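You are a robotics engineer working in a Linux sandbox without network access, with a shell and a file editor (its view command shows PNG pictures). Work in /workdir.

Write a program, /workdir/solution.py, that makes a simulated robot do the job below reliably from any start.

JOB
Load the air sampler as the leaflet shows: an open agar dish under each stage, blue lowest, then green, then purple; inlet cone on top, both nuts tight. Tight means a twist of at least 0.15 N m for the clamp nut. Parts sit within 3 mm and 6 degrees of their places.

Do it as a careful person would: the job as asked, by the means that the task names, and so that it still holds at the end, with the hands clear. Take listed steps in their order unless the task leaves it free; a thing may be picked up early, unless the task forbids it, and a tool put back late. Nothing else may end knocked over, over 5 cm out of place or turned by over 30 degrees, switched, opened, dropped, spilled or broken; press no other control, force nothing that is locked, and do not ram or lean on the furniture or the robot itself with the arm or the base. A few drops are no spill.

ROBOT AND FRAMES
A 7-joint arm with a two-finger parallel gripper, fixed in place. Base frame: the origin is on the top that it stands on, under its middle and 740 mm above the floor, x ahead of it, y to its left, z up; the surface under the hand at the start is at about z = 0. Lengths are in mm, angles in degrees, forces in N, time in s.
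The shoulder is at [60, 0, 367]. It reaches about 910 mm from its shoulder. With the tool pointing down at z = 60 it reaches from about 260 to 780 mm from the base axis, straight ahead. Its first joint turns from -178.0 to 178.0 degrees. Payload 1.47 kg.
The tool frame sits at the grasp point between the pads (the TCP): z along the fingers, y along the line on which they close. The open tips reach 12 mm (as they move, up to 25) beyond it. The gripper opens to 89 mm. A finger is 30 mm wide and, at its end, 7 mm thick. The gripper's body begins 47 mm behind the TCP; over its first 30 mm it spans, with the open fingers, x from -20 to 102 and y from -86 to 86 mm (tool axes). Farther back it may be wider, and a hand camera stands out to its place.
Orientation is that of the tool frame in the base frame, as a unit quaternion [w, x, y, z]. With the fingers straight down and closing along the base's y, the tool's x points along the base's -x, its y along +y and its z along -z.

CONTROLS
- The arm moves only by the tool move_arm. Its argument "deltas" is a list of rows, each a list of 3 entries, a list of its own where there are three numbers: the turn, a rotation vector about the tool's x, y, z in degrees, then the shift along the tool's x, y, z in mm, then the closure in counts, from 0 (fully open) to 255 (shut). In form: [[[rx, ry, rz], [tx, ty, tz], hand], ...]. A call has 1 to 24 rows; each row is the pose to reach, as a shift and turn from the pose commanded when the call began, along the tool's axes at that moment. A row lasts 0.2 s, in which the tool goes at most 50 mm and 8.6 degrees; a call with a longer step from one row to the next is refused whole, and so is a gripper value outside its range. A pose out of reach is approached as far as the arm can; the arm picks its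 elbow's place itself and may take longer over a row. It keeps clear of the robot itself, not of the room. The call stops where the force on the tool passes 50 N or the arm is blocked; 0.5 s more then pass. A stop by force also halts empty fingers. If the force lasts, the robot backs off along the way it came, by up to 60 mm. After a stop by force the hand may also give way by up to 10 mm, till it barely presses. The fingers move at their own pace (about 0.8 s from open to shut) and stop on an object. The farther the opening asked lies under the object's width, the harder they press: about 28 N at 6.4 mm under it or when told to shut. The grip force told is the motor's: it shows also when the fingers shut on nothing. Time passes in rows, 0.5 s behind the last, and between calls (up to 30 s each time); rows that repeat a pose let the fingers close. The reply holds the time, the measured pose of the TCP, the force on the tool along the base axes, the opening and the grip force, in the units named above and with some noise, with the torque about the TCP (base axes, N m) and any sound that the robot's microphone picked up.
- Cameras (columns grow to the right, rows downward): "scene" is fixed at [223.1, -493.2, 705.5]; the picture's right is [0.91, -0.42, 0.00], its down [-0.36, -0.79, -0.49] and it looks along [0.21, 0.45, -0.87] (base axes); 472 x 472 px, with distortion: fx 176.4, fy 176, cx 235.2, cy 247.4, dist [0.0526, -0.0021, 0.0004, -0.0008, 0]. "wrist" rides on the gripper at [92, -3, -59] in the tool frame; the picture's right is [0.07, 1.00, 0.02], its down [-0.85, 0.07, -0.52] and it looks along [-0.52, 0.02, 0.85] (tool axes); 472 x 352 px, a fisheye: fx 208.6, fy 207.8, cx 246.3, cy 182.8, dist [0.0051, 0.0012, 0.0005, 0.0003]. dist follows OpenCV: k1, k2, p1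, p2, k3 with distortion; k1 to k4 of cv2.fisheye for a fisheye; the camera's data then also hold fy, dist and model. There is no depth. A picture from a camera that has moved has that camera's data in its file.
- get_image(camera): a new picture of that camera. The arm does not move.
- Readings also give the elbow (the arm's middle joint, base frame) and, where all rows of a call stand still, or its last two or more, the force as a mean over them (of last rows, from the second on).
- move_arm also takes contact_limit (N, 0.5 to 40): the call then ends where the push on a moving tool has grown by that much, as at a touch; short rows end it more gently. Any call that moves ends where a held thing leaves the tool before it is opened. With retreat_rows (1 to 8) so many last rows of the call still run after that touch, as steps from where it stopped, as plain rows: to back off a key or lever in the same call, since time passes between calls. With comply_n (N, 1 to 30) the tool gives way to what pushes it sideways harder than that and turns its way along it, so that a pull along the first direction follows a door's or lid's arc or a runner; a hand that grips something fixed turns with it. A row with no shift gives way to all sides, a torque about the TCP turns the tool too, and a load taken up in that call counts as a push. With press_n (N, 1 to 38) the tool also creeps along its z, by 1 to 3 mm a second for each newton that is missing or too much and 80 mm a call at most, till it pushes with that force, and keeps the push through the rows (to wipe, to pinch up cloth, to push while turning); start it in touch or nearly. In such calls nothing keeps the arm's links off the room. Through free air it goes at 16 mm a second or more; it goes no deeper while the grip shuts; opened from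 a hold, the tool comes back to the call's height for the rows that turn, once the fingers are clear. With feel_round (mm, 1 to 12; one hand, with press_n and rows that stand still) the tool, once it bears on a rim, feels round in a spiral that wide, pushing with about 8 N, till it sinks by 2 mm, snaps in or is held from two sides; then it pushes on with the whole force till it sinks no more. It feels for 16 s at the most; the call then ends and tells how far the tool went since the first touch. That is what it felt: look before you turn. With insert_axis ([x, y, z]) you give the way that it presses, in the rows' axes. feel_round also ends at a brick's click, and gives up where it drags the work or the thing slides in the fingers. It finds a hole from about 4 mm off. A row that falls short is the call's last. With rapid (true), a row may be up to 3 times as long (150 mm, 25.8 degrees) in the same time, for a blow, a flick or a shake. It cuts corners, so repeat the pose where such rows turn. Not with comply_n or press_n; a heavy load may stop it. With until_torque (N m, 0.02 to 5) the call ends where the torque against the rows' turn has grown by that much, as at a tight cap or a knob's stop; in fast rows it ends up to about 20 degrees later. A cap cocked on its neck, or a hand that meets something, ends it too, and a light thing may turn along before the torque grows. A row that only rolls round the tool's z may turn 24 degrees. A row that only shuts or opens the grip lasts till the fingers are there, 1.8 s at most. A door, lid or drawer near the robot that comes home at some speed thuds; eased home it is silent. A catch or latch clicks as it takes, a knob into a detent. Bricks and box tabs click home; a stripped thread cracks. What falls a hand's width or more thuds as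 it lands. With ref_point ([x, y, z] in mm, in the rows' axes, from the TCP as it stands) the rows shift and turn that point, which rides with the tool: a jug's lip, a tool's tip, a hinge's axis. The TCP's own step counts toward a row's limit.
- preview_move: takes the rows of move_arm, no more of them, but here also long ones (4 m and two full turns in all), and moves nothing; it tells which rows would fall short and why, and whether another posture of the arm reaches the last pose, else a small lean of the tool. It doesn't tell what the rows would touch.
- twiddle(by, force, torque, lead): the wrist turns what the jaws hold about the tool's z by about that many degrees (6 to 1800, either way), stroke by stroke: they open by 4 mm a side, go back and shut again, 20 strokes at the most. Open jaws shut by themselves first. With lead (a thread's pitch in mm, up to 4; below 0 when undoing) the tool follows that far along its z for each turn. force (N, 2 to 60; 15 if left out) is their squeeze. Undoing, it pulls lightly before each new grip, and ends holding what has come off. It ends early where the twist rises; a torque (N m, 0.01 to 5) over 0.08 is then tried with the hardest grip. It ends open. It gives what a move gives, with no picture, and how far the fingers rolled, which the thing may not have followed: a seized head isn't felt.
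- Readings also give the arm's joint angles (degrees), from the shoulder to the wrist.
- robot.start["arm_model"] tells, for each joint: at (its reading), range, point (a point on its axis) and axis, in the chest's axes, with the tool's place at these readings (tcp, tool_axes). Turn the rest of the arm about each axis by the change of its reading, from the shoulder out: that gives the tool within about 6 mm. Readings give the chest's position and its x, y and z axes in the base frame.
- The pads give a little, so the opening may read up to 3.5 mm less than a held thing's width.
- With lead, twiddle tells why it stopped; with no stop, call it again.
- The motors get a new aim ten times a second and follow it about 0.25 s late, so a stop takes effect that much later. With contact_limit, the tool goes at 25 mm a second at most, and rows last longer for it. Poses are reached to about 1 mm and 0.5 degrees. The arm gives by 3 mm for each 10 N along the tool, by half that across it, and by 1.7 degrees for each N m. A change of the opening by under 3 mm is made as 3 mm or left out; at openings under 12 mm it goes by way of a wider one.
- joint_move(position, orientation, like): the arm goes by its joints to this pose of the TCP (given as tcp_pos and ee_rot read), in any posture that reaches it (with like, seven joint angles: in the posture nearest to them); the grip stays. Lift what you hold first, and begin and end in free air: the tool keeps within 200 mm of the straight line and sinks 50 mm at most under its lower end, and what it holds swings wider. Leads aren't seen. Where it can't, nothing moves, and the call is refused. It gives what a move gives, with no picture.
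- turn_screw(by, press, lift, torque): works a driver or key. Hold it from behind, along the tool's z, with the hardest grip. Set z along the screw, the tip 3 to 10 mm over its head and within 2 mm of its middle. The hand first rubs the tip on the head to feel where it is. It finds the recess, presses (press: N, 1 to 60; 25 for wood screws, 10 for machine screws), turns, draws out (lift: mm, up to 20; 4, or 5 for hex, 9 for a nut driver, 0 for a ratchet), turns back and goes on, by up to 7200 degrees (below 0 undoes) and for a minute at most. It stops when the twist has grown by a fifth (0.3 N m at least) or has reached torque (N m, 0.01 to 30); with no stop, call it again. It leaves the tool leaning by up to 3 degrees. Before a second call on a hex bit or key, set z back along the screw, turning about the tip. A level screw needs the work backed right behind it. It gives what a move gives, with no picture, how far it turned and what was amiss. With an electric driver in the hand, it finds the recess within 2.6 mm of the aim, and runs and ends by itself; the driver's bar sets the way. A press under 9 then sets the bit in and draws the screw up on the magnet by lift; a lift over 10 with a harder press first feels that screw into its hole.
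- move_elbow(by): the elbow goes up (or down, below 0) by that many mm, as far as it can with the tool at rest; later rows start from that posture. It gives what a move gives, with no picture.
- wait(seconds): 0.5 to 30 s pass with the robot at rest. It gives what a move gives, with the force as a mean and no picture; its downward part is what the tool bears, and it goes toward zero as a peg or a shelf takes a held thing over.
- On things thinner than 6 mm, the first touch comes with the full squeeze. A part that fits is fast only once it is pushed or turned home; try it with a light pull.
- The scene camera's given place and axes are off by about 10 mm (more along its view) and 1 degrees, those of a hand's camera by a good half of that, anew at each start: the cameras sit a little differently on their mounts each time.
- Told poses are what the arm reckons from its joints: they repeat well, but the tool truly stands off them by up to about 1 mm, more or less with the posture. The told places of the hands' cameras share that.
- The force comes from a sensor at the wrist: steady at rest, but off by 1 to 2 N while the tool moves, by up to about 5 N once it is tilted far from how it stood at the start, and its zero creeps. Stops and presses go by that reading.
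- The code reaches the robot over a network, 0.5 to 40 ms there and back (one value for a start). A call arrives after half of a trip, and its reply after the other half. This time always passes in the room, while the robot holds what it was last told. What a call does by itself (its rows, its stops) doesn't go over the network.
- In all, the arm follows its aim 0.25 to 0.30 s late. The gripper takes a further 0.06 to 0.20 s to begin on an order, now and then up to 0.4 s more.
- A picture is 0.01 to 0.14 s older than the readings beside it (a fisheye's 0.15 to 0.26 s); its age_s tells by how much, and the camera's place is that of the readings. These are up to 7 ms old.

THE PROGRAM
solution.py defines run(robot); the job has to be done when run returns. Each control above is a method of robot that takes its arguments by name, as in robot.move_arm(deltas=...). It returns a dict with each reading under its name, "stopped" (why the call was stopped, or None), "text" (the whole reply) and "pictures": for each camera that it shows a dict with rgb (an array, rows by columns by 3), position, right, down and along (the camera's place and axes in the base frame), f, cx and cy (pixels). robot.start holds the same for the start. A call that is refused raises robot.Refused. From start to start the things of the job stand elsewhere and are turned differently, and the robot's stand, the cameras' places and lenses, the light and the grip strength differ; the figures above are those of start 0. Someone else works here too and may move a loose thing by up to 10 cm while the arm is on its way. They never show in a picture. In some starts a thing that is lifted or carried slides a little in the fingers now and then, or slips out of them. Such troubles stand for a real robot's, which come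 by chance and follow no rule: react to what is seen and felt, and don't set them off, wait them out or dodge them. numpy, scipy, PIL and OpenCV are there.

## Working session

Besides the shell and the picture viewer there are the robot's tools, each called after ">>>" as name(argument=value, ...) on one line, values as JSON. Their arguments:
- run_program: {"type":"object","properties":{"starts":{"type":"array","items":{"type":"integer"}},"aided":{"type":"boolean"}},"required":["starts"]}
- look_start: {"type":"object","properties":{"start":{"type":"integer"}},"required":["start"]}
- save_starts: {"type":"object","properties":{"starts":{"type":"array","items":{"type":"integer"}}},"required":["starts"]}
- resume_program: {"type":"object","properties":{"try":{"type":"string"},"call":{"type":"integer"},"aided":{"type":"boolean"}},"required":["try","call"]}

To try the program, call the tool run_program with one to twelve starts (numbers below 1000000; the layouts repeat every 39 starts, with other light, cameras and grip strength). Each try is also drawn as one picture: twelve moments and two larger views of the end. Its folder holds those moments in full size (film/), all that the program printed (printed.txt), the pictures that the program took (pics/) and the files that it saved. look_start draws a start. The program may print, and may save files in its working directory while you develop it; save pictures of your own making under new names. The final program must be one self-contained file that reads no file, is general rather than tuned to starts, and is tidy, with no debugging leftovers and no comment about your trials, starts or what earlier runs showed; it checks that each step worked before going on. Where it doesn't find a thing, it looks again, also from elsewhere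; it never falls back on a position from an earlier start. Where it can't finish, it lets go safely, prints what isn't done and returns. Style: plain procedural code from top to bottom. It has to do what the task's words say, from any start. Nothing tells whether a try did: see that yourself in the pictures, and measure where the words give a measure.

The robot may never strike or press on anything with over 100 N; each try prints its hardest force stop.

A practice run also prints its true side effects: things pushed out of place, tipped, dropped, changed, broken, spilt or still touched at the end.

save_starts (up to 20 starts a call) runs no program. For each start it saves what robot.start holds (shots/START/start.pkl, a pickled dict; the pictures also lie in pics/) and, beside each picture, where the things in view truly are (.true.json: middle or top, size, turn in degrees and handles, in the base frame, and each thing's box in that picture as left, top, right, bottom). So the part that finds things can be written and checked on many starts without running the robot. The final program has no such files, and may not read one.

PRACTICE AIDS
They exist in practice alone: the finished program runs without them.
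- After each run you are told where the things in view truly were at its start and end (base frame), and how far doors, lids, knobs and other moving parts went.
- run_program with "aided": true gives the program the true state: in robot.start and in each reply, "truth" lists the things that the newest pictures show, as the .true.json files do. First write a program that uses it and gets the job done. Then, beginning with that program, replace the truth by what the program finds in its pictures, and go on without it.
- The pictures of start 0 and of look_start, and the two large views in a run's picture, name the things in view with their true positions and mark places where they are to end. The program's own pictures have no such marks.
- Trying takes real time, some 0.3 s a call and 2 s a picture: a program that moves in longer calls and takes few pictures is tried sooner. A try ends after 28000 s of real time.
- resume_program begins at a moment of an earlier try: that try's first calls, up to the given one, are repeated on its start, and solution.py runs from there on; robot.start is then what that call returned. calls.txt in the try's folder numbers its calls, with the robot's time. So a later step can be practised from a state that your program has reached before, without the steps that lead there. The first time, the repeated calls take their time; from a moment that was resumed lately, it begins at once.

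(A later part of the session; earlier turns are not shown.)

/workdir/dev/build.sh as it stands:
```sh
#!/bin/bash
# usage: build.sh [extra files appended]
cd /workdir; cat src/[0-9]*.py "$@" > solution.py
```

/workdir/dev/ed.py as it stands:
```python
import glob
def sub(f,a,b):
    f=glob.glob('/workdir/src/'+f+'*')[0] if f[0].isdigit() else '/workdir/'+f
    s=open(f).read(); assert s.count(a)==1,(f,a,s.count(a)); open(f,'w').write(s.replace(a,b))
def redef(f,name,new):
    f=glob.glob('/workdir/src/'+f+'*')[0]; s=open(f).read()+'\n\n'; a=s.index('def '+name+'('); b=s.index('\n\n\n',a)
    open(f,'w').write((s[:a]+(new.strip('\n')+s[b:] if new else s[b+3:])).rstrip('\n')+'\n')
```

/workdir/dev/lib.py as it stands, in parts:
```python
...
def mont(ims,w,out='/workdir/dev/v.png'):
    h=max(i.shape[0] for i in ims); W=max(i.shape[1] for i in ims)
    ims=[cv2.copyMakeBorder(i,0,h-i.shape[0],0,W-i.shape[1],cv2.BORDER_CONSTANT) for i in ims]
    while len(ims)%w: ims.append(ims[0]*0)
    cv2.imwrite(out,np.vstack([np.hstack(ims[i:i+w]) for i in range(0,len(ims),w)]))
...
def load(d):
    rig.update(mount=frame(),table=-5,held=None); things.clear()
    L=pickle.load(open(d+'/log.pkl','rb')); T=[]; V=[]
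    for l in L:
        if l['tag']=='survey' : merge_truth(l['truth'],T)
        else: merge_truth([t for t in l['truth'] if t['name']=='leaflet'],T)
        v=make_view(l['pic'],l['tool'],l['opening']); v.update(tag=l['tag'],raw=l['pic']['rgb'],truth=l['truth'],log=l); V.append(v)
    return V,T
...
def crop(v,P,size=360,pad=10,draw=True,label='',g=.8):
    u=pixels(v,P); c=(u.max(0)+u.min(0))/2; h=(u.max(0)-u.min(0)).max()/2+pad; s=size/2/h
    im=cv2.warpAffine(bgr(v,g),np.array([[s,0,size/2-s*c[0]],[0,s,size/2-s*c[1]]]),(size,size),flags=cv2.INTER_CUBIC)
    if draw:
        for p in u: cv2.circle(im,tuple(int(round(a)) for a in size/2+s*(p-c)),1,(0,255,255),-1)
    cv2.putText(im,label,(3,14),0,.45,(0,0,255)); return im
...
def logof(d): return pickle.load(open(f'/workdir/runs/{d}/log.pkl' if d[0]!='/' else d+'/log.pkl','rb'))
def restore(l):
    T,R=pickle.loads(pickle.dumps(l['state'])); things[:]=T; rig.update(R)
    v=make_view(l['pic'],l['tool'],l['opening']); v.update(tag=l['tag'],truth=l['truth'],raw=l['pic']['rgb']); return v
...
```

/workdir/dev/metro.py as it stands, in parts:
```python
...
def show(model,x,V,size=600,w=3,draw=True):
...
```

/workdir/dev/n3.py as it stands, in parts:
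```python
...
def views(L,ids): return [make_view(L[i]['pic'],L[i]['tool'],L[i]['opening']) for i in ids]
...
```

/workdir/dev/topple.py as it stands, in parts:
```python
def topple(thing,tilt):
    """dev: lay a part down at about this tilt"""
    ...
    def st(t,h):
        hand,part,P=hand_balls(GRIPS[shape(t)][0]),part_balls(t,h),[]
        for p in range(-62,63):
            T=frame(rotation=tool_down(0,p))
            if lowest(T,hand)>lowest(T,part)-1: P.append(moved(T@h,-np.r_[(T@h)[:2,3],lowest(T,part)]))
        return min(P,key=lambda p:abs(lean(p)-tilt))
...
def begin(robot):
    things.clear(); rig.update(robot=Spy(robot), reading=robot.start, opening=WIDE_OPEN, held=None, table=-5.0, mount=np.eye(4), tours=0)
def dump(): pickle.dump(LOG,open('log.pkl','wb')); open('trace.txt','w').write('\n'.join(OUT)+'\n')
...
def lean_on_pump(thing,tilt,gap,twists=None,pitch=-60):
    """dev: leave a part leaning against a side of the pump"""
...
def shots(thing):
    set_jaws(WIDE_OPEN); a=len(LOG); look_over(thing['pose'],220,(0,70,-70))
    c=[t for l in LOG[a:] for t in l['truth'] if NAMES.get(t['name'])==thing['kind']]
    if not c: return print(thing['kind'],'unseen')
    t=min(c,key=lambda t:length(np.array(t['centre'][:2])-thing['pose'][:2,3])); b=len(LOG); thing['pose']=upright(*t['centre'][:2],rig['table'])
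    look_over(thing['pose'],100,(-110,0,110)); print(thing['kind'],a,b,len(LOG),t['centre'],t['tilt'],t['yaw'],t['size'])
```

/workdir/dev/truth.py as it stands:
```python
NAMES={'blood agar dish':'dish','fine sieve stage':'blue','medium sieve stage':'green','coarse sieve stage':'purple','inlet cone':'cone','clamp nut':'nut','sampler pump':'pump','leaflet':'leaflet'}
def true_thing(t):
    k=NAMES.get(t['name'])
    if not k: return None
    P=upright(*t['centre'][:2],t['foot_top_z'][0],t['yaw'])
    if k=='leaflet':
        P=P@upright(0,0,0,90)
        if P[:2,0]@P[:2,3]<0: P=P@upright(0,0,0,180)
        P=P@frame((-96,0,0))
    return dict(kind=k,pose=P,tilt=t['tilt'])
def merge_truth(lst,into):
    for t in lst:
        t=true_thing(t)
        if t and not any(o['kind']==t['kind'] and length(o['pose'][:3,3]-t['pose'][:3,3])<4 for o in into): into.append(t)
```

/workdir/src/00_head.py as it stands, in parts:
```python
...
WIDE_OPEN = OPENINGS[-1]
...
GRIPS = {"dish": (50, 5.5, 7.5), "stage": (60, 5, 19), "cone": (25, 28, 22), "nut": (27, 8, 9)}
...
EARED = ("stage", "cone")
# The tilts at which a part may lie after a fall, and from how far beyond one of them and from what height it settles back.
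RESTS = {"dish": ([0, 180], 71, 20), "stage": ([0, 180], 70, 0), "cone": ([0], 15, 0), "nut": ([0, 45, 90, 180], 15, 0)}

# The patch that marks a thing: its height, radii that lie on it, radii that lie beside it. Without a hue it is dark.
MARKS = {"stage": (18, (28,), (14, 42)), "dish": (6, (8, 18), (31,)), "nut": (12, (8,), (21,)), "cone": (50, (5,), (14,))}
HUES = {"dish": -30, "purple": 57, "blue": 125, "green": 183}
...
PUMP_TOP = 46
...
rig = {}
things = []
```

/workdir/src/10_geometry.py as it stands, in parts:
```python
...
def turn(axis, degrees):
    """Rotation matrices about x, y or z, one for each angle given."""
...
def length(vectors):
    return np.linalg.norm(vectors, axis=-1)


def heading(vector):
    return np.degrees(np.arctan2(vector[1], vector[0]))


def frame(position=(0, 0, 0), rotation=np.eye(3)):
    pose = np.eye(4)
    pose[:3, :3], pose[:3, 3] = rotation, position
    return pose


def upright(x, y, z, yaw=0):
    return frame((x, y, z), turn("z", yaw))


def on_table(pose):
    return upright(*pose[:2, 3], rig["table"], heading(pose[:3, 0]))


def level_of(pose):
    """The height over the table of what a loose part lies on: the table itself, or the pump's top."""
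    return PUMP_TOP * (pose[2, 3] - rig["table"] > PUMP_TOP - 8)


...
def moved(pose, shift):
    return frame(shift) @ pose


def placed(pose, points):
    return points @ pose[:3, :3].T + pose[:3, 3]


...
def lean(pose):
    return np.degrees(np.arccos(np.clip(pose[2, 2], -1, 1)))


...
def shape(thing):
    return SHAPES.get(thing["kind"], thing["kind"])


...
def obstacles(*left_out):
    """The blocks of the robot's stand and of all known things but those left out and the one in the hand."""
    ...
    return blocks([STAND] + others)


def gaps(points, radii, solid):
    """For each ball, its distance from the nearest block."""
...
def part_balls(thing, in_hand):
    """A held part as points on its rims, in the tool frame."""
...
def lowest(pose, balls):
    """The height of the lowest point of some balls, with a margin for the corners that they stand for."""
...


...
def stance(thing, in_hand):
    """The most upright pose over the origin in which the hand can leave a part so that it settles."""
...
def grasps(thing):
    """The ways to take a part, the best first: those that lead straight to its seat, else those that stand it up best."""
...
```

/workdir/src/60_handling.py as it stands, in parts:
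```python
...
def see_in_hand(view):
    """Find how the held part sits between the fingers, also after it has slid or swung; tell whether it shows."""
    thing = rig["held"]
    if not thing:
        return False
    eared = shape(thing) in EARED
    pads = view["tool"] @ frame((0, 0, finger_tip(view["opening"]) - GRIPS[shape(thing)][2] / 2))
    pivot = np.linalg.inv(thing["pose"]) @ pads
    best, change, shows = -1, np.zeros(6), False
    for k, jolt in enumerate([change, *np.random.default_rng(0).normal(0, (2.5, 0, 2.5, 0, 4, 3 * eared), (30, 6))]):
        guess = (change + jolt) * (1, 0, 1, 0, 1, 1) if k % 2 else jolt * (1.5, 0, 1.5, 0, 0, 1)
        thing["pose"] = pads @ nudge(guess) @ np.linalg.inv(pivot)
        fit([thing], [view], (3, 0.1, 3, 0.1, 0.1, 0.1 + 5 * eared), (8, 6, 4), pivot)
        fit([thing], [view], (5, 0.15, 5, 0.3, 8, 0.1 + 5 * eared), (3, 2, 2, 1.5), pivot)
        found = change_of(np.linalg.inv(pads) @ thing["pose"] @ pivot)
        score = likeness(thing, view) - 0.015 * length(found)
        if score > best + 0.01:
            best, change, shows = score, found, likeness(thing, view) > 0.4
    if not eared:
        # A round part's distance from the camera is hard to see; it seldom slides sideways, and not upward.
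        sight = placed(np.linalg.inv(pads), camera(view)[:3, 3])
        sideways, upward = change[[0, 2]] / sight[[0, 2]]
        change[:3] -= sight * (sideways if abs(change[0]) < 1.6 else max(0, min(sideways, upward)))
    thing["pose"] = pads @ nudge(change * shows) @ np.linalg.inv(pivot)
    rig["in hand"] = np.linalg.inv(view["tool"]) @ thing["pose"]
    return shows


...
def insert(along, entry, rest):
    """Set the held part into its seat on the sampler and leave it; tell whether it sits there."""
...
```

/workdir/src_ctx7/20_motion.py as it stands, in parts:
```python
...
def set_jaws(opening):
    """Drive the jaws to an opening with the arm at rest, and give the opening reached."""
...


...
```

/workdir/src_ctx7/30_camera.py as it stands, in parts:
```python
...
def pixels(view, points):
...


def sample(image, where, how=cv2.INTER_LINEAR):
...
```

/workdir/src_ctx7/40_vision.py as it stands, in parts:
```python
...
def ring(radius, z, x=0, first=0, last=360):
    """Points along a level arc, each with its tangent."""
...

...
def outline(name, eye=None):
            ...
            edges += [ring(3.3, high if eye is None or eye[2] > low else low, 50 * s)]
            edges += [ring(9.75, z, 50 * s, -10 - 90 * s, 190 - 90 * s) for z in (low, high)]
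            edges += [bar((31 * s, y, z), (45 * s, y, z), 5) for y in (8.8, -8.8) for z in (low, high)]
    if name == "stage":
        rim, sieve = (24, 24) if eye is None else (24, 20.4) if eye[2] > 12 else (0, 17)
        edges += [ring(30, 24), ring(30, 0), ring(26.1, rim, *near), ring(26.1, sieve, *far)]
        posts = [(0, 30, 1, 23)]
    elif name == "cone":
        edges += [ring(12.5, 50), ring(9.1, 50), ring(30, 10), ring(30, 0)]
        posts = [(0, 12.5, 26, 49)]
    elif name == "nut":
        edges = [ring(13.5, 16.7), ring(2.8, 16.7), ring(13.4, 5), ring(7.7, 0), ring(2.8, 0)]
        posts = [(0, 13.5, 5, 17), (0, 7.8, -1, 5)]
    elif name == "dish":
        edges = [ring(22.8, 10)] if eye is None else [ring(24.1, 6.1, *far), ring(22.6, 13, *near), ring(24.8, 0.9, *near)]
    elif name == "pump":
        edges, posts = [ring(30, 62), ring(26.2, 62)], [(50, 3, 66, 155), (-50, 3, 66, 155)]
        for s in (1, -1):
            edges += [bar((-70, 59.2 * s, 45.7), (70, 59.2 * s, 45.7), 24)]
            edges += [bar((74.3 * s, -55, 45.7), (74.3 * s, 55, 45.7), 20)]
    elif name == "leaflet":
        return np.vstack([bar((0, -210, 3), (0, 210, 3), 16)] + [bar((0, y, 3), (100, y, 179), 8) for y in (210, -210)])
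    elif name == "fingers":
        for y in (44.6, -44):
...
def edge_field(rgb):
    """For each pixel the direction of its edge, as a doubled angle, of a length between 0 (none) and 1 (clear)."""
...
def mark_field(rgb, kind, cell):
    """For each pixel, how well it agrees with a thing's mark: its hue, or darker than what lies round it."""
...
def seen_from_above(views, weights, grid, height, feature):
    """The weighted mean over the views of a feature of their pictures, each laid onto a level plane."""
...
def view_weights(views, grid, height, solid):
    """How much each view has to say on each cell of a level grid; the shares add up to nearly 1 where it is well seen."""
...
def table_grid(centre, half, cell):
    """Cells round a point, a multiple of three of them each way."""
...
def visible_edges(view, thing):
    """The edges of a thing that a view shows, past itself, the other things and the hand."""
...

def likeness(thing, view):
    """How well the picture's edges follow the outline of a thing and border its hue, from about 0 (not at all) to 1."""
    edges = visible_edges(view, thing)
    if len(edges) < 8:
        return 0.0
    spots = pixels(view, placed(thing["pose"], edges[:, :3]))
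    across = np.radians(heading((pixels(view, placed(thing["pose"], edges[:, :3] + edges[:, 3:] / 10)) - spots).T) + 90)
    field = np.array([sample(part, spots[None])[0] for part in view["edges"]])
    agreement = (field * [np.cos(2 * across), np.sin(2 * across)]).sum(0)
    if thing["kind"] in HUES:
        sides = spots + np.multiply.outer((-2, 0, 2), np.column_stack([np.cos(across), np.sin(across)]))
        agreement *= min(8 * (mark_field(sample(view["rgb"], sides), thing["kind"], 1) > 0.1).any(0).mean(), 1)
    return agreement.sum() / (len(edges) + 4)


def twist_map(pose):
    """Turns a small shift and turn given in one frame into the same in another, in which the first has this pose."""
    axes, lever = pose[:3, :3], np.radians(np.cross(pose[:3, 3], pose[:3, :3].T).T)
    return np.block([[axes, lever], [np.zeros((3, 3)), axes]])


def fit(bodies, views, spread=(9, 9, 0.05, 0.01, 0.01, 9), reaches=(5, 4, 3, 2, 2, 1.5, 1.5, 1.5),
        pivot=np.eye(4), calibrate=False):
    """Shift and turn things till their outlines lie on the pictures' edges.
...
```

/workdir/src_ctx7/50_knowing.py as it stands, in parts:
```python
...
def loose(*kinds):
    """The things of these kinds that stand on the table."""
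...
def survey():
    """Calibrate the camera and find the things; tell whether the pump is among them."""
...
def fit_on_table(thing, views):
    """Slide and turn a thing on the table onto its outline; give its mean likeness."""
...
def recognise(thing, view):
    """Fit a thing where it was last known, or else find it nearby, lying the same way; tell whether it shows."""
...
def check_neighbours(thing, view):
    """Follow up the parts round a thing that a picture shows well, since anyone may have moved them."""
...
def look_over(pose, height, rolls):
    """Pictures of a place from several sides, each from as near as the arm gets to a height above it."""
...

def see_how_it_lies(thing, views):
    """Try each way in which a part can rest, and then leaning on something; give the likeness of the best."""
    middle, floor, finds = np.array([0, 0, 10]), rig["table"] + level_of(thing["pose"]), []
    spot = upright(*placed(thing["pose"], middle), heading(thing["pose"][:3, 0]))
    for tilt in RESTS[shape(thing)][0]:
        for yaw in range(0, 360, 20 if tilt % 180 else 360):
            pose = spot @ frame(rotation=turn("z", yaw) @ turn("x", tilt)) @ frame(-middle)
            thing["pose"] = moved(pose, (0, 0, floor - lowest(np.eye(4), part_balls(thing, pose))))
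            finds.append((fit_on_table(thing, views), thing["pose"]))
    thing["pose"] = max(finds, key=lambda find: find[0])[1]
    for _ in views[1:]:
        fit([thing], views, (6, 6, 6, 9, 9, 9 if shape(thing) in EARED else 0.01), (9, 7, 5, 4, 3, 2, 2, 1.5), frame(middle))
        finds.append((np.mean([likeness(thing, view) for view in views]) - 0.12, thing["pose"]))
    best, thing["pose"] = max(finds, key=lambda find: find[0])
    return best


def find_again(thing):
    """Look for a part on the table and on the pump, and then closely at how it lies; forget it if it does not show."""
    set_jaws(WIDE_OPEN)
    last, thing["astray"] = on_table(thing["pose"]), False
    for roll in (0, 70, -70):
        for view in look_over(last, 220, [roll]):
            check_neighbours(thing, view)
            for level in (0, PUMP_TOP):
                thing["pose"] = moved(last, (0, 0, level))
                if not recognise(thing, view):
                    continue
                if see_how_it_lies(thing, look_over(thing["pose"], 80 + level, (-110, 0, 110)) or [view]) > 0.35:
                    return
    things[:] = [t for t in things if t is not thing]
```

>>> run_program(starts=[120,121,105], aided=true)

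```text
start 120: the program ran to its end; ended at 460 s after 324 calls; force stops 0; side effects: none; picture: runs/045_start120/film.png
truly, at the start (base frame, mm): blood agar dish middle [663.0, 96.0, 5.0], turned 17.0 degrees; fine sieve stage middle [367.0, -227.0, 11.0], turned -12.0 degrees; blood agar dish middle [422.0, 263.0, 5.0], turned 171.0 degrees; medium sieve stage middle [303.0, -110.0, 11.0], turned -163.0 degrees; blood agar dish middle [707.0, 309.0, 5.0], turned 61.0 degrees; coarse sieve stage middle [480.0, -126.0, 11.0], turned 73.0 degrees; inlet cone middle [292.0, -352.0, 24.0], turned 126.0 degrees; clamp nut middle [634.0, 269.0, 7.0], turned -80.0 degrees; clamp nut middle [369.0, 147.0, 7.0], turned -163.0 degrees; sampler pump middle [432.0, 29.0, 77.0], turned -136.0 degrees; leaflet middle [656.0, -188.0, 131.0], turned -129.0 degrees
truly, at the end (base frame, mm): blood agar dish middle [506.0, 248.0, 5.0], turned -3.0 degrees; fine sieve stage middle [367.0, -227.0, 11.0], turned -12.0 degrees; blood agar dish middle [478.0, 110.0, 24.0], turned 93.0 degrees; medium sieve stage middle [519.0, -41.0, 29.0], turned 74.0 degrees; blood agar dish middle [581.0, 83.0, 5.0], turned 154.0 degrees; coarse sieve stage middle [480.0, -126.0, 11.0], turned 73.0 degrees; inlet cone middle [302.0, -357.0, 20.0], turned 49.0 degrees; clamp nut middle [634.0, 269.0, 7.0], turned -80.0 degrees; clamp nut middle [369.0, 147.0, 7.0], turned -163.0 degrees; leaflet middle [656.0, -188.0, 131.0], turned -129.0 degrees; sampler pump middle [432.0, 29.0, 77.0], turned -136.0 degrees
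dish 17 20 23 [478.0, 110.0, 24.0] 70 93.0 [50.0, 50.0, 13.0]
dish not toppled
dish 30 33 36 [581.0, 83.0, 5.0] 0 154.0 [50.0, 50.0, 13.0]
cone 40 43 46 [302.0, -357.0, 20.0] 113 49.0 [120.0, 60.0, 50.0]
green 48 51 54 [519.0, -41.0, 29.0] 90 74.0 [120.0, 60.0, 24.0]
tour 54 65

start 121: the program ran to its end; ended at 413 s after 304 calls; force stops 0; side effects: none; picture: runs/045_start121/film.png
truly, at the start (base frame, mm): blood agar dish middle [277.0, 204.0, 0.0], turned 134.0 degrees; fine sieve stage middle [452.0, -138.0, 6.0], turned 35.0 degrees; blood agar dish middle [360.0, 300.0, 0.0], turned -153.0 degrees; medium sieve stage middle [205.0, -244.0, 6.0], turned 179.0 degrees; blood agar dish middle [240.0, 504.0, 0.0], turned -172.0 degrees; coarse sieve stage middle [218.0, -43.0, 6.0], turned 118.0 degrees; inlet cone middle [463.0, -329.0, 19.0], turned -31.0 degrees; clamp nut middle [109.0, 319.0, 2.0], turned -169.0 degrees; clamp nut middle [390.0, 224.0, 2.0], turned 150.0 degrees; leaflet middle [608.0, 191.0, 126.0], turned -83.0 degrees; sampler pump middle [355.0, 41.0, 72.0], turned -70.0 degrees
truly, at the end (base frame, mm): blood agar dish middle [416.0, 92.0, 19.0], turned -91.0 degrees; fine sieve stage middle [452.0, -138.0, 6.0], turned 35.0 degrees; blood agar dish middle [318.0, 344.0, 0.0], turned -163.0 degrees; medium sieve stage middle [401.0, -68.0, 6.0], turned -3.0 degrees; blood agar dish middle [225.0, 433.0, 0.0], turned 8.0 degrees; coarse sieve stage middle [218.0, -43.0, 6.0], turned 118.0 degrees; inlet cone middle [467.0, -299.0, 15.0], turned 162.0 degrees; clamp nut middle [109.0, 319.0, 2.0], turned -169.0 degrees; clamp nut middle [390.0, 224.0, 2.0], turned 150.0 degrees
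dish 17 20 23 [416.0, 92.0, 19.0] 68 -91.0 [50.0, 50.0, 13.0]
dish not toppled
dish 30 33 36 [225.0, 433.0, 0.0] 0 8.0 [50.0, 50.0, 13.0]
cone 40 43 46 [467.0, -299.0, 15.0] 114 162.0 [120.0, 60.0, 50.0]
green 48 51 54 [401.0, -68.0, 6.0] 0 -3.0 [120.0, 60.0, 24.0]
tour 54 65

start 105: the program ran to its end; ended at 439 s after 317 calls; force stops 0; side effects: none; picture: runs/045_start105/film.png
truly, at the start (base frame, mm): blood agar dish middle [385.0, 601.0, 4.0], turned -45.0 degrees; fine sieve stage middle [215.0, -101.0, 10.0], turned -75.0 degrees; blood agar dish middle [211.0, 636.0, 4.0], turned 85.0 degrees; medium sieve stage middle [253.0, 118.0, 10.0], turned 7.0 degrees; blood agar dish middle [304.0, 462.0, 4.0], turned -18.0 degrees; coarse sieve stage middle [452.0, 85.0, 10.0], turned -16.0 degrees; inlet cone middle [521.0, -23.0, 23.0], turned 175.0 degrees; clamp nut middle [178.0, 539.0, 6.0], turned -24.0 degrees; clamp nut middle [173.0, 363.0, 6.0], turned -141.0 degrees; sampler pump middle [357.0, 249.0, 76.0], turned -76.0 degrees; leaflet middle [614.0, 343.0, 130.0], turned -86.0 degrees
truly, at the end (base frame, mm): blood agar dish middle [324.0, -20.0, 4.0], turned 169.0 degrees; fine sieve stage middle [215.0, -101.0, 10.0], turned -75.0 degrees; blood agar dish middle [267.0, 443.0, 4.0], turned 124.0 degrees; medium sieve stage middle [448.0, 246.0, 28.0], turned -103.0 degrees; blood agar dish middle [360.0, 343.0, 22.0], turned 163.0 degrees; coarse sieve stage middle [452.0, 85.0, 10.0], turned -16.0 degrees; inlet cone middle [206.0, 275.0, 19.0], turned 33.0 degrees; clamp nut middle [178.0, 539.0, 6.0], turned -24.0 degrees; clamp nut middle [173.0, 363.0, 6.0], turned -141.0 degrees
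dish 17 20 23 [360.0, 343.0, 22.0] 67 163.0 [50.0, 50.0, 13.0]
dish not toppled
dish 30 33 36 [324.0, -20.0, 4.0] 0 169.0 [50.0, 50.0, 13.0]
cone 40 43 46 [206.0, 275.0, 19.0] 114 33.0 [120.0, 60.0, 50.0]
green 48 51 54 [448.0, 246.0, 28.0] 52 -103.0 [120.0, 60.0, 24.0]
tour 54 65
```

```bash
cd /workdir/dev && python3 - <<'EOF'
from ed import *
sub('dev/topple.py','if lowest(T,hand)>lowest(T,part)-1: P.append(moved(T@h,-np.r_[(T@h)[:2,3],lowest(T,part)]))','P.append(moved(T@h,-np.r_[(T@h)[:2,3],min(lowest(T,part),lowest(T,hand)-5)]))')
EOF
cat > e12.py <<'EOF'

def run(robot):
    begin(robot)
    try:
        survey(); D=sorted(loose('dish'),key=lambda t:length(t['pose'][:2,3]))
        for t,f in ((D[0],lambda t:topple(t,122)),(loose('blue')[0],lambda t:lean_on_pump(t,50,14,(0,180,20,200,-20,160,45,225,-45,135)))):
            if f(t): shots(t)
            else: print(t['kind'],'not toppled')
    finally: dump()
EOF
cd ..; dev/build.sh dev/truth.py dev/trace.py dev/topple.py dev/e12.py; python3 -c "import solution"
```

```text
(no output)
```

>>> run_program(starts=[118,126], aided=true)

```text
start 118: the program ran to its end; ended at 219 s after 155 calls; force stops 0; side effects: none; picture: runs/046_start118/film.png
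truly, at the start (base frame, mm): blood agar dish middle [300.0, 347.0, 1.0], turned 119.0 degrees; fine sieve stage middle [394.0, -23.0, 7.0], turned -62.0 degrees; blood agar dish middle [85.0, 550.0, 1.0], turned 132.0 degrees; medium sieve stage middle [191.0, -289.0, 7.0], turned -118.0 degrees; blood agar dish middle [238.0, 423.0, 1.0], turned 70.0 degrees; coarse sieve stage middle [174.0, -5.0, 7.0], turned -59.0 degrees; inlet cone middle [373.0, -223.0, 20.0], turned -71.0 degrees; clamp nut middle [231.0, 548.0, 3.0], turned -67.0 degrees; clamp nut middle [331.0, 535.0, 3.0], turned -22.0 degrees; leaflet middle [504.0, 211.0, 127.0], turned -73.0 degrees; sampler pump middle [306.0, 169.0, 73.0], turned -73.0 degrees
truly, at the end (base frame, mm): blood agar dish middle [137.0, 372.0, 1.0], turned 80.0 degrees; fine sieve stage middle [211.0, 140.0, 27.0], turned 16.0 degrees; blood agar dish middle [85.0, 550.0, 1.0], turned 132.0 degrees; blood agar dish middle [238.0, 423.0, 1.0], turned 70.0 degrees; coarse sieve stage middle [174.0, -5.0, 7.0], turned -59.0 degrees; clamp nut middle [231.0, 548.0, 3.0], turned -67.0 degrees; clamp nut middle [331.0, 535.0, 3.0], turned -22.0 degrees; sampler pump middle [306.0, 169.0, 73.0], turned -73.0 degrees; leaflet middle [504.0, 211.0, 127.0], turned -73.0 degrees
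dish 19 22 25 [137.0, 372.0, 1.0] 180 80.0 [50.0, 50.0, 13.0]
blue 27 30 33 [211.0, 140.0, 27.0] 28 16.0 [120.0, 60.0, 24.0]

start 126: the program ran to its end; ended at 194 s after 131 calls; force stops 0; side effects: none; picture: runs/046_start126/film.png
truly, at the start (base frame, mm): blood agar dish middle [423.0, 132.0, -2.0], turned 168.0 degrees; fine sieve stage middle [270.0, -334.0, 3.0], turned -136.0 degrees; blood agar dish middle [601.0, -24.0, -2.0], turned 53.0 degrees; medium sieve stage middle [410.0, -35.0, 3.0], turned 14.0 degrees; blood agar dish middle [668.0, -125.0, -2.0], turned -75.0 degrees; coarse sieve stage middle [-127.0, -270.0, 3.0], turned 83.0 degrees; inlet cone middle [138.0, -344.0, 16.0], turned 27.0 degrees; clamp nut middle [389.0, -284.0, 0.0], turned 50.0 degrees; clamp nut middle [582.0, 79.0, 0.0], turned 14.0 degrees; sampler pump middle [287.0, -192.0, 69.0], turned -145.0 degrees
truly, at the end (base frame, mm): 
dish unseen
blue unseen
```

```bash
cd /workdir/dev && cat > cases.py <<'EOF'
# toppled parts made in dev runs: run, kind, first high view, true middle, true tilt (3 high views then 3 close ones)
CASES=[('045_start120','dish',17,(478,110,24),70),('045_start121','dish',17,(416,92,19),68),('045_start105','dish',17,(360,343,22),67),('046_start118','dish',19,(137,372,1),180),
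('045_start120','cone',40,(302,-357,20),113),('045_start121','cone',40,(467,-299,15),114),('045_start105','cone',40,(206,275,19),114),
('045_start120','green',48,(519,-41,29),90),('045_start105','green',48,(448,246,28),52),('046_start118','blue',27,(211,140,27),28),
('045_start120','dish',30,(581,83,5),0),('045_start105','dish',30,(324,-20,4),0),('045_start121','green',48,(401,-68,6),0)]
EOF
cat > /tmp/c.py <<'EOF'
import sys; sys.path.insert(0,'/workdir/dev')
from lib import *
from cases import CASES
ims=[]
for k in (3,4,7,9):
    d,kind,a,c,tilt=CASES[k]; L=logof(d)
    for n in (a,a+1,a+3,a+4,a+5):
        v=restore(L[n]); h=40 if kind=='dish' else 55; ims.append(crop(v,np.array(c,float)+np.array([(-h,0,0),(h,0,0),(0,-h,0),(0,h,0)]),200,draw=False,label=str(n)))
mont(ims,5)
EOF
python3 /tmp/c.py
```

```text
(no output)
```

View /workdir/dev/v.png

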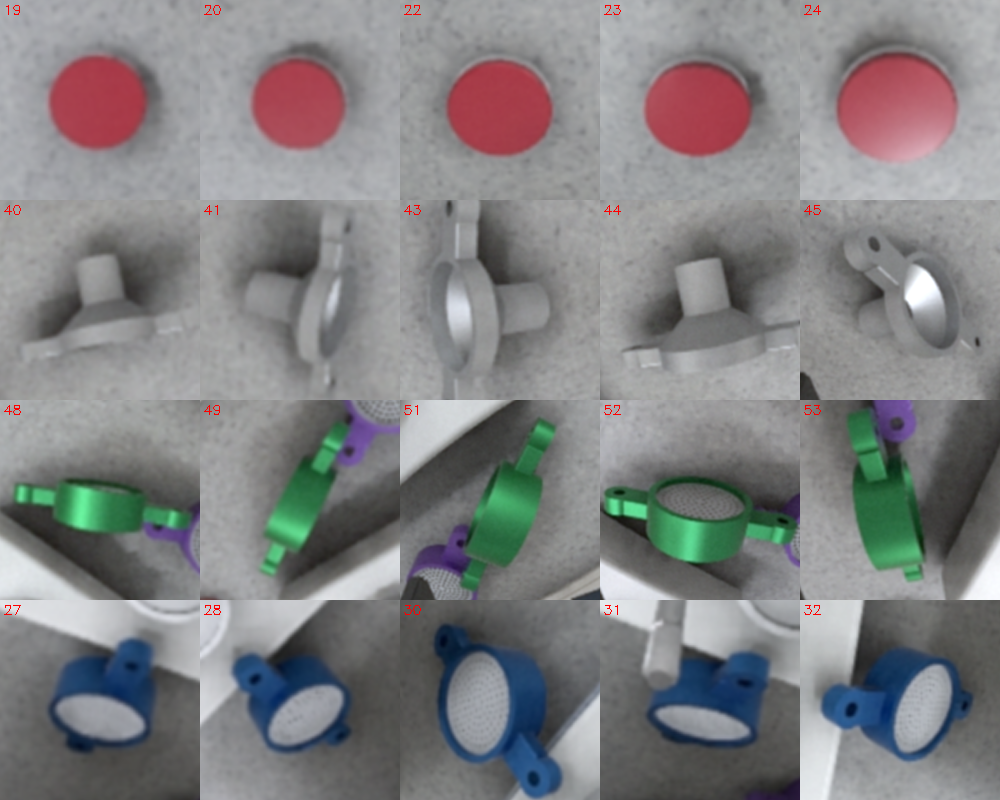

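```bash
cd /workdir/dev && cat > /tmp/ed8.py <<'EOF'
import sys; sys.path.insert(0,'/workdir/dev')
from ed import *
sub('40','''    elif name == "dish":
        edges = [ring(22.8, 10)] if eye is None else [ring(24.1, 6.1, *far), ring(22.6, 13, *near), ring(24.8, 0.9, *near)]
''','''    elif name == "dish" and eye is None:
        edges = [ring(22.8, 10)]
    elif name == "dish":
        # The borders of the agar, which shows through the wall and the base too; each runs with the red on its left.
        rise, back = float(eye[2] / length(eye)), (1, 1, 1, -1, -1, -1)
        edges = [ring(24.1, 6.1, *far), ring(22.6, 13, *near)] * (rise > 0.2) + [ring(24.8, 6.1, *near) * back] * (rise < 0.55)
        edges += [ring(24.8, 0.9, *near) if rise > 0 else ring(24.8, 0.9, *far) * back]
''')
sub('40','''        edges += [ring(12.5, 50), ring(9.1, 50), ring(30, 10), ring(30, 0)]
''','''        edges += [ring(12.5, 50), ring(9.1, 50) if eye is None or eye[2] > 25 else ring(26.1, 0), ring(30, 10), ring(30, 0)]
''')
redef('40','likeness','''
def likeness(thing, view):
    """How well the picture's edges follow the outline of a thing and border its hue, from about 0 (not at all) to 1."""
    return float(likenesses(thing, view, np.zeros((1, 3)))[0])


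def likenesses(thing, view, shifts):
    """The likeness of a thing after each of some small shifts."""
    edges, centre = visible_edges(view, thing), thing["pose"][:3, 3]
    if len(edges) < 8:
        return np.zeros(len(shifts))
    spots = pixels(view, placed(thing["pose"], edges[:, :3]))
    across = np.radians(heading((pixels(view, placed(thing["pose"], edges[:, :3] + edges[:, 3:] / 10)) - spots).T) + 90)
    spots = spots + (pixels(view, centre + shifts) - pixels(view, centre))[:, None]
    agreement = sample(view["edges"][0], spots) @ np.cos(2 * across) + sample(view["edges"][1], spots) @ np.sin(2 * across)
    if thing["kind"] in HUES:
        sides = [sample(view["rgb"], spots + k * np.column_stack([np.cos(across), np.sin(across)])) for k in (-2, 0, 2)]
        agreement *= np.minimum(8 * np.any([mark_field(side, thing["kind"], 1) > 0.1 for side in sides], 0).mean(1), 1)
    return agreement / (len(edges) + 4)
''')
redef('50','see_how_it_lies','''
def lying(thing, spot, axes):
    """The pose in which a part, turned to these axes, has its middle over a spot and its lowest point level with it."""
    pose = frame(spot, axes) @ frame(-MIDDLE)
    return moved(pose, (0, 0, spot[2] - lowest(np.eye(4), part_balls(thing, pose))))


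def best_shifted(thing, views, poses, shifts, count):
    """The few of some poses whose outlines best follow the pictures, each after the shift that suits it best."""
    finds = []
    for thing["pose"] in poses:
        scores = sum(likenesses(thing, view, shifts) for view in views)
        finds.append((-scores.max(), len(finds), moved(thing["pose"], shifts[scores.argmax()])))
    return [pose for _, _, pose in sorted(finds)[:count]]


def tumbled_poses(thing, views, spot):
    """The likeliest poses of a part near a spot, whatever way it leans."""
    soft = [{**view, "edges": [cv2.GaussianBlur(part, (0, 0), 1.5) for part in view["edges"]]} for view in views]
    poses = [lying(thing, spot, turn("z", yaw) @ turn("x", tilt)) for tilt in range(15, 180, 15) for yaw in range(0, 360, 15)]
    poses = best_shifted(thing, soft, poses, np.mgrid[-21:22:3, -21:22:3, -4:13:4].reshape(3, -1).T, 10)
    if shape(thing) in EARED:
        poses = [pose @ upright(0, 0, 0, roll) for pose in poses for roll in range(0, 180, 10)]
    return best_shifted(thing, soft, poses, np.mgrid[-2:3:2, -2:3:2, -2:3:2].reshape(3, -1).T, 10)


def fit_leaning(thing, views, pose):
    """Fit a part from a pose with all its freedom; give its mean likeness and the pose reached."""
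    thing["pose"] = pose
    for _ in range(2):
        fit([thing], views, (6, 6, 6, 9, 9, 9 if shape(thing) in EARED else 0.01), (9, 7, 5, 4, 3, 2, 2, 1.5), frame(MIDDLE))
    return np.mean([likeness(thing, view) for view in views]), thing["pose"]


def see_how_it_lies(thing, views):
    """Try each way in which a part can rest, and then leaning on something; give the likeness of the best."""
    spot = np.r_[placed(thing["pose"], MIDDLE)[:2], rig["table"] + level_of(thing["pose"])]
    known, finds = heading(thing["pose"][:3, 0]), []
    for tilt in RESTS[shape(thing)][0]:
        for yaw in range(0, 360, 20 if tilt % 180 else 360):
            thing["pose"] = lying(thing, spot, turn("z", known + yaw) @ turn("x", tilt))
            finds.append((fit_on_table(thing, views), thing["pose"]))
    best, pose = max(finds, key=lambda find: find[0])
    if len(views) > 1:
        for guess in [pose] + (tumbled_poses(thing, views, spot) if best < 0.6 else []):
            score, pose = fit_leaning(thing, views, guess)
            finds.append((score - 0.12, pose))
    best, thing["pose"] = max(finds, key=lambda find: find[0])
    return best


def odd_spots(thing, views, centre):
    """Places round a point where the pictures show a part's hue, or else edges, that no known thing accounts for."""
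    grid, others = table_grid(centre, 190, 3), obstacles(thing)
    points = np.dstack([grid, np.full(grid.shape[:2], rig["table"] + 15)])
    weights = view_weights(views, grid, 15, others)
    if thing["kind"] in HUES:
        field = seen_from_above(views, weights, grid, 15, lambda rgb: mark_field(rgb, thing["kind"], 3))
    else:
        field = seen_from_above(views, weights, grid, 15, lambda rgb: np.hypot(*edge_field(rgb)))
    field, spots = cv2.GaussianBlur(field * (gaps(points, 0, others) > (4 if thing["kind"] in HUES else 14)), (0, 0), 6), []
    while len(spots) < 3 and field.max() > 0.03:
        spots.append(grid[np.unravel_index(field.argmax(), field.shape)])
        field[length(grid - spots[-1]) < 70] = 0
    return spots
''')
sub('00','''# The patch that marks''','''MIDDLE = np.array([0, 0, 10])

# The patch that marks''')
sub('00',''', 15, 0)}

MIDDLE''',''', 15, 0)}
MIDDLE''')
EOF
python3 /tmp/ed8.py; cat > t8.py <<'EOF'
from lib import *
from cases import CASES
for k,(d,kind,a,c,tilt) in enumerate(CASES):
    if len(sys.argv)>1 and str(k) not in sys.argv[1:]: continue
    L=logof(d); V=[restore(L[n]) for n in range(a,a+6)]; restore(L[a])
    t=min(loose(kind),key=lambda t:length(t['pose'][:2,3]-c[:2])); last=t['pose']; t0=time.time()
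    things[:]=[x for x in things if x is t or not x['astray']]
    flat=[]
    for v in V[:3]: t['pose']=last; flat.append(round(length(t['pose'][:2,3]-c[:2])) if recognise(t,v) else None)
    S=odd_spots(t,V[:3],last[:2,3]); s=min(S,key=lambda s:length(s-c[:2])); t['pose']=upright(*s,rig['table']); t1=time.time()
    b=see_how_it_lies(t,V[3:]); m=placed(t['pose'],np.array([0,0,dict(dish=6.5,cone=25).get(kind,12)]))
    print(k,kind,tilt,'flat',flat,'spots',[round(length(s-c[:2])) for s in S],f'best {b:.2f} lean {lean(t["pose"]):.0f} err',(m-c).round(),f'{time.time()-t1:.0f}s',flush=True)
    pickle.dump(t['pose'],open(f'/tmp/case{k}.pkl','wb'))
EOF
python3 t8.py 0 1 2 3 4 5 10 > /tmp/o1 2>&1 & python3 t8.py 6 7 8 9 11 12 > /tmp/o2 2>&1; wait; cat /tmp/o1 /tmp/o2
```

```text
0 dish 70 flat [13, None, None] spots [1, 161] best 0.59 lean 70 err [-1. -1. -0.] 8s
1 dish 68 flat [11, None, None] spots [3, 189] best 0.57 lean 69 err [ 0. -1. -0.] 8s
2 dish 67 flat [None, None, 11] spots [2] best 0.67 lean 69 err [ 0. -1. -0.] 7s
3 dish 180 flat [2, 3, 2] spots [1] best 0.83 lean 180 err [-0. -0. -0.] 0s
4 cone 113 flat [None, None, None] spots [13, 207, 58] best 0.42 lean 113 err [ 0. -0.  0.] 31s
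5 cone 114 flat [None, None, None] spots [8, 292, 63] best 0.37 lean 113 err [-0. -1.  0.] 30s
10 dish 0 flat [1, 1, 1] spots [1, 108, 154] best 0.83 lean 0 err [-0. -0.  0.] 0s
6 cone 114 flat [None, None, None] spots [7, 65, 118] best 0.47 lean 114 err [-0.  0.  0.] 42s
7 green 90 flat [None, None, None] spots [2, 72, 68] best 0.50 lean 90 err [-0.  0. -0.] 43s
8 green 52 flat [3, 6, 5] spots [27, 43] best 0.59 lean 52 err [0. 0. 1.] 43s
9 blue 28 flat [None, 11, 9] spots [13, 57, 65] best 0.67 lean 28 err [-1. -0. -0.] 40s
11 dish 0 flat [1, 1, 0] spots [4] best 0.79 lean 0 err [-0. -0.  0.] 0s
12 green 0 flat [1, 1, 1] spots [35, 37] best 0.10 lean 16 err [12.  2. 13.] 46s
```

```bash
cd /workdir/dev && cat > /tmp/ed9.py <<'EOF'
import sys; sys.path.insert(0,'/workdir/dev')
from ed import *
redef('50','odd_spots','''
def odd_spots(thing, views, centre, level):
    """Places round a point, at a level, where the pictures show a part's hue, or else edges, but nothing is known to be."""
    grid, others, hued = table_grid(centre, 190, 3), obstacles(thing), thing["kind"] in HUES
    points = np.dstack([grid, np.full(grid.shape[:2], rig["table"] + level)])
    free = (gaps(points + (0, 0, 15), 0, others) > (4 if hued else 14)) & (gaps(points, 0, others) < (1 if level else np.inf))
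    field = seen_from_above(views, view_weights(views, grid, level + 15, others), grid, level + 15,
                            lambda rgb: mark_field(rgb, thing["kind"], 3) if hued else np.hypot(*edge_field(rgb)))
    field, spots = cv2.GaussianBlur(np.float32(field * free), (0, 0), max(GRIPS[shape(thing)][0] / 6, 6)), []
    while len(spots) < 2 and field.max() > 0.04:
        spots.append(points[np.unravel_index(field.argmax(), field.shape)])
        field[length(points - spots[-1]) < 80] = 0
    return spots
''')
redef('50','find_again','''
def examine(thing, views):
    """Go close to where a part seems to be and see how it lies; tell whether it is there."""
    height = 80 + 25 * (shape(thing) in EARED) + level_of(thing["pose"])
    close = look_over(thing["pose"], height, (-110, 0, 110))
    return see_how_it_lies(thing, close if len(close) > 1 else close + views) > 0.33


def find_again(thing):
    """Look for a part on the table and on the pump, lying flat or else toppled; forget it if it does not show."""
    set_jaws(WIDE_OPEN)
    last, thing["astray"], views = on_table(thing["pose"]), False, []
    for roll in (0, 70, -70):
        for view in look_over(last, 220, [roll]):
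            views.append(view)
            check_neighbours(thing, view)
            for level in (0, PUMP_TOP):
                thing["pose"] = moved(last, (0, 0, level))
                if recognise(thing, view) and examine(thing, views):
                    return
    for level in (0, PUMP_TOP):
        for spot in odd_spots(thing, views, last[:2, 3], level):
            thing["pose"] = frame(spot)
            if examine(thing, views):
                return
    things[:] = [t for t in things if t is not thing]
''')
EOF
python3 /tmp/ed9.py; cat > t9.py <<'EOF'
from lib import *
from cases import CASES
for k,(d,kind,a,c,tilt) in enumerate(CASES):
    if str(k) not in sys.argv[2:]: continue
    L=logof(d); V=[restore(L[n]) for n in range(a,a+6)]; restore(L[a])
    t=min(loose(kind),key=lambda t:length(t['pose'][:2,3]-c[:2])); last=t['pose']
    things[:]=[x for x in things if x is t or not x['astray']]
    S=odd_spots(t,V[:3],last[:2,3],0)+odd_spots(t,V[:3],last[:2,3],46); false=[]
    if sys.argv[1]=='f':
        for s in S[1:]:
            if length(s[:2]-c[:2])<150: t['pose']=frame(s); false.append(round(float(see_how_it_lies(t,V[3:])),2))
    t['pose']=pickle.load(open(f'/tmp/case{k}.pkl','rb')); t1=time.time(); W=grasps(t)
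    print(k,kind,tilt,[(round(length(s[:2]-c[:2])),round(s[2])) for s in S],'false',false,'like',[round(likeness(t,v),2) for v in V],'ways',len(W),
      [(round(w['cost']),180-round(lean(w['tool'])),round(lean(stance(t,np.linalg.inv(w['tool'])@t['pose'])))) for w in W[:2]],f'{time.time()-t1:.0f}s',flush=True)
EOF
python3 t9.py f 0 1 2 3 4 5 > /tmp/o1 2>&1 & python3 t9.py f 6 7 8 9 > /tmp/o2 2>&1; wait; cat /tmp/o1 /tmp/o2
```

```text
0 dish 70 [(1, -1)] false [] like [0.8, 0.59, 0.78, 0.7, 0.8, 0.64] ways 4 [(277, 35, 2), (290, 50, 0)] 0s
1 dish 68 [(2, -6)] false [] like [0.77, 0.67, 0.75, 0.67, 0.83, 0.59] ways 2 [(326, 35, 2), (415, 20, 8)] 0s
2 dish 67 [(2, -2)] false [] like [0.73, 0.69, 0.84, 0.77, 0.83, 0.77] ways 5 [(284, 35, 3), (284, 50, 1)] 0s
3 dish 180 [(1, -6)] false [] like [0.82, 0.86, 0.87, 0.87, 0.87, 0.75] ways 209 [(1132, 60, 71), (1134, 60, 71)] 8s
4 cone 113 [(13, -1), (207, -1)] false [] like [0.39, 0.52, 0.52, 0.56, 0.56, 0.51] ways 2 [(417, 35, 16), (551, 35, 23)] 0s
5 cone 114 [(8, -6), (292, -6)] false [] like [0.54, 0.44, 0.45, 0.51, 0.52, 0.44] ways 6 [(294, 60, 1), (388, 50, 10)] 0s
6 cone 114 [(7, -2), (115, -2), (158, 44), (180, 44)] false [0.07] like [0.4, 0.35, 0.62, 0.64, 0.63, 0.5] ways 6 [(334, 60, 4), (345, 60, 5)] 0s
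7 green 90 [(5, -1), (85, -1)] false [0.01] like [0.48, 0.48, 0.54, 0.58, 0.66, 0.64] ways 0 [] 0s
8 green 52 [(9, -2), (71, -2)] false [0.1] like [0.71, 0.69, 0.68, 0.68, 0.77, 0.67] ways 0 [] 0s
9 blue 28 [(4, -6), (77, -6), (48, 40)] false [0.03, 0.07] like [0.75, 0.78, 0.8, 0.81, 0.75, 0.8] ways 5 [(257, 20, 0), (295, 20, 6)] 1s
```

```bash
cd /workdir && ls && wc -l src/*.py && cat dev/build.sh && cat dev/topple.py dev/e11.py dev/e12.py
```

```text
dev
pics
runs
shots
solution.py
src
src_ctx4
src_ctx5
src_ctx6
src_ctx7
start0
   76 src/00_head.py
  345 src/10_geometry.py
   96 src/20_motion.py
   50 src/30_camera.py
  288 src/40_vision.py
  213 src/50_knowing.py
  326 src/60_handling.py
   86 src/70_job.py
 1480 total
#!/bin/bash
# usage: build.sh [extra files appended]
cd /workdir; cat src/[0-9]*.py "$@" > solution.py

def topple(thing,tilt):
    """dev: lay a part down at about this tilt"""
    g0,s0=grasps,stance
    def gr(t):
        ws=(approach(t,grasp_pose(t,heading(t['pose'][:3,0])+a,-60),obstacles(t)) for a in (range(0,360,10) if shape(t)!='stage' else (0,180,10,190,-10,170)))
        ws=[w for w in ws if w and abs(w['tool'][:3,1]@t['pose'][:3,2])<.1]
        return sorted(ws,key=lambda w:w['cost']+20*abs(lean(st(t,np.linalg.inv(w['tool'])@t['pose']))-tilt))
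    def st(t,h):
        hand,part,P=hand_balls(GRIPS[shape(t)][0]),part_balls(t,h),[]
        for p in range(-62,63):
            T=frame(rotation=tool_down(0,p))
            P.append(moved(T@h,-np.r_[(T@h)[:2,3],min(lowest(T,part),lowest(T,hand)-5)]))
        return min(P,key=lambda p:abs(lean(p)-tilt))
    globals().update(grasps=gr,stance=st)
    try:
        if pick(thing) or pick(thing): see_in_hand(look()); rig['held'] and park(); return True
    finally: globals().update(grasps=g0,stance=s0)
def begin(robot):
    things.clear(); rig.update(robot=Spy(robot), reading=robot.start, opening=WIDE_OPEN, held=None, table=-5.0, mount=np.eye(4), tours=0)
def dump(): pickle.dump(LOG,open('log.pkl','wb')); open('trace.txt','w').write('\n'.join(OUT)+'\n')
def tilts(): return [(t['name'][:6],t['centre'],t['tilt'],t['yaw']) for t in LOG[-1]['truth'] if t['tilt']>5 and t['name']!='leaflet'] if LOG[-1]['truth'] else 'no truth'

def lean_on_pump(thing,tilt,gap,twists=None,pitch=-60):
    """dev: leave a part leaning against a side of the pump"""
    g0=grasps
    def gr(t):
        ws=(approach(t,grasp_pose(t,heading(t['pose'][:3,0])+a,pitch),obstacles(t)) for a in twists or range(0,360,10))
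        return sorted(filter(None,ws),key=lambda w:w['cost'])
    globals().update(grasps=gr)
    try: ok=pick(thing) or pick(thing)
    finally: globals().update(grasps=g0)
    if not ok: return False
    P=loose('pump')[0]['pose']; T=frame(rotation=tool_down(0,tilt+pitch)); h=rig['in hand']; S=moved(T@h,-np.r_[(T@h)[:2,3],min(lowest(T,part_balls(thing,h)),lowest(T,hand_balls(50)))])
    up=heading(S[:3,2])+180*(tilt>90); C=[]
    for a,d in ((0,75),(90,60),(180,75),(270,60)):
        for s in (0,-25,25):
            c=P@upright(0,0,0,a)@upright(d+gap,s,0,-up)@S
            if all(apart(c,t['pose'])>75 for t in things if t is not thing and t['kind']!='pump'): C.append(c)
    target=carry(C,120)
    if target is None: rig['held'] and park(); return False
    lower(target,0,4,4); let_go(GRIPS[shape(thing)][0]+14); glide(tool_now()@frame((0,0,-75)),10); glide(moved(tool_now(),(0,0,100)))
    thing.update(astray=True,pose=on_table(thing['pose'])); return True
def shots(thing):
    set_jaws(WIDE_OPEN); a=len(LOG); look_over(thing['pose'],220,(0,70,-70))
    c=[t for l in LOG[a:] for t in l['truth'] if NAMES.get(t['name'])==thing['kind']]
    if not c: return print(thing['kind'],'unseen')
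    t=min(c,key=lambda t:length(np.array(t['centre'][:2])-thing['pose'][:2,3])); b=len(LOG); thing['pose']=upright(*t['centre'][:2],rig['table'])
    look_over(thing['pose'],100,(-110,0,110)); print(thing['kind'],a,b,len(LOG),t['centre'],t['tilt'],t['yaw'],t['size'])

def run(robot):
    begin(robot)
    try:
        survey(); D=sorted(loose('dish'),key=lambda t:length(t['pose'][:2,3]))
        for t,f in ((D[0],lambda t:lean_on_pump(t,70,10)),(D[1],lambda t:lean_on_pump(t,103,42)),(D[2],lambda t:topple(t,110)),(loose('cone')[0],lambda t:topple(t,115)),
                    (loose('green')[0],lambda t:lean_on_pump(t,60,22,(0,180,20,200,-20,160,45,225,-45,135)))):
            if f(t): shots(t)
            else: print(t['kind'],'not toppled')
        a=len(LOG); tour(); print('tour',a,len(LOG))
    finally: dump()

def run(robot):
    begin(robot)
    try:
        survey(); D=sorted(loose('dish'),key=lambda t:length(t['pose'][:2,3]))
        for t,f in ((D[0],lambda t:topple(t,122)),(loose('blue')[0],lambda t:lean_on_pump(t,50,14,(0,180,20,200,-20,160,45,225,-45,135)))):
            if f(t): shots(t)
            else: print(t['kind'],'not toppled')
    finally: dump()
```

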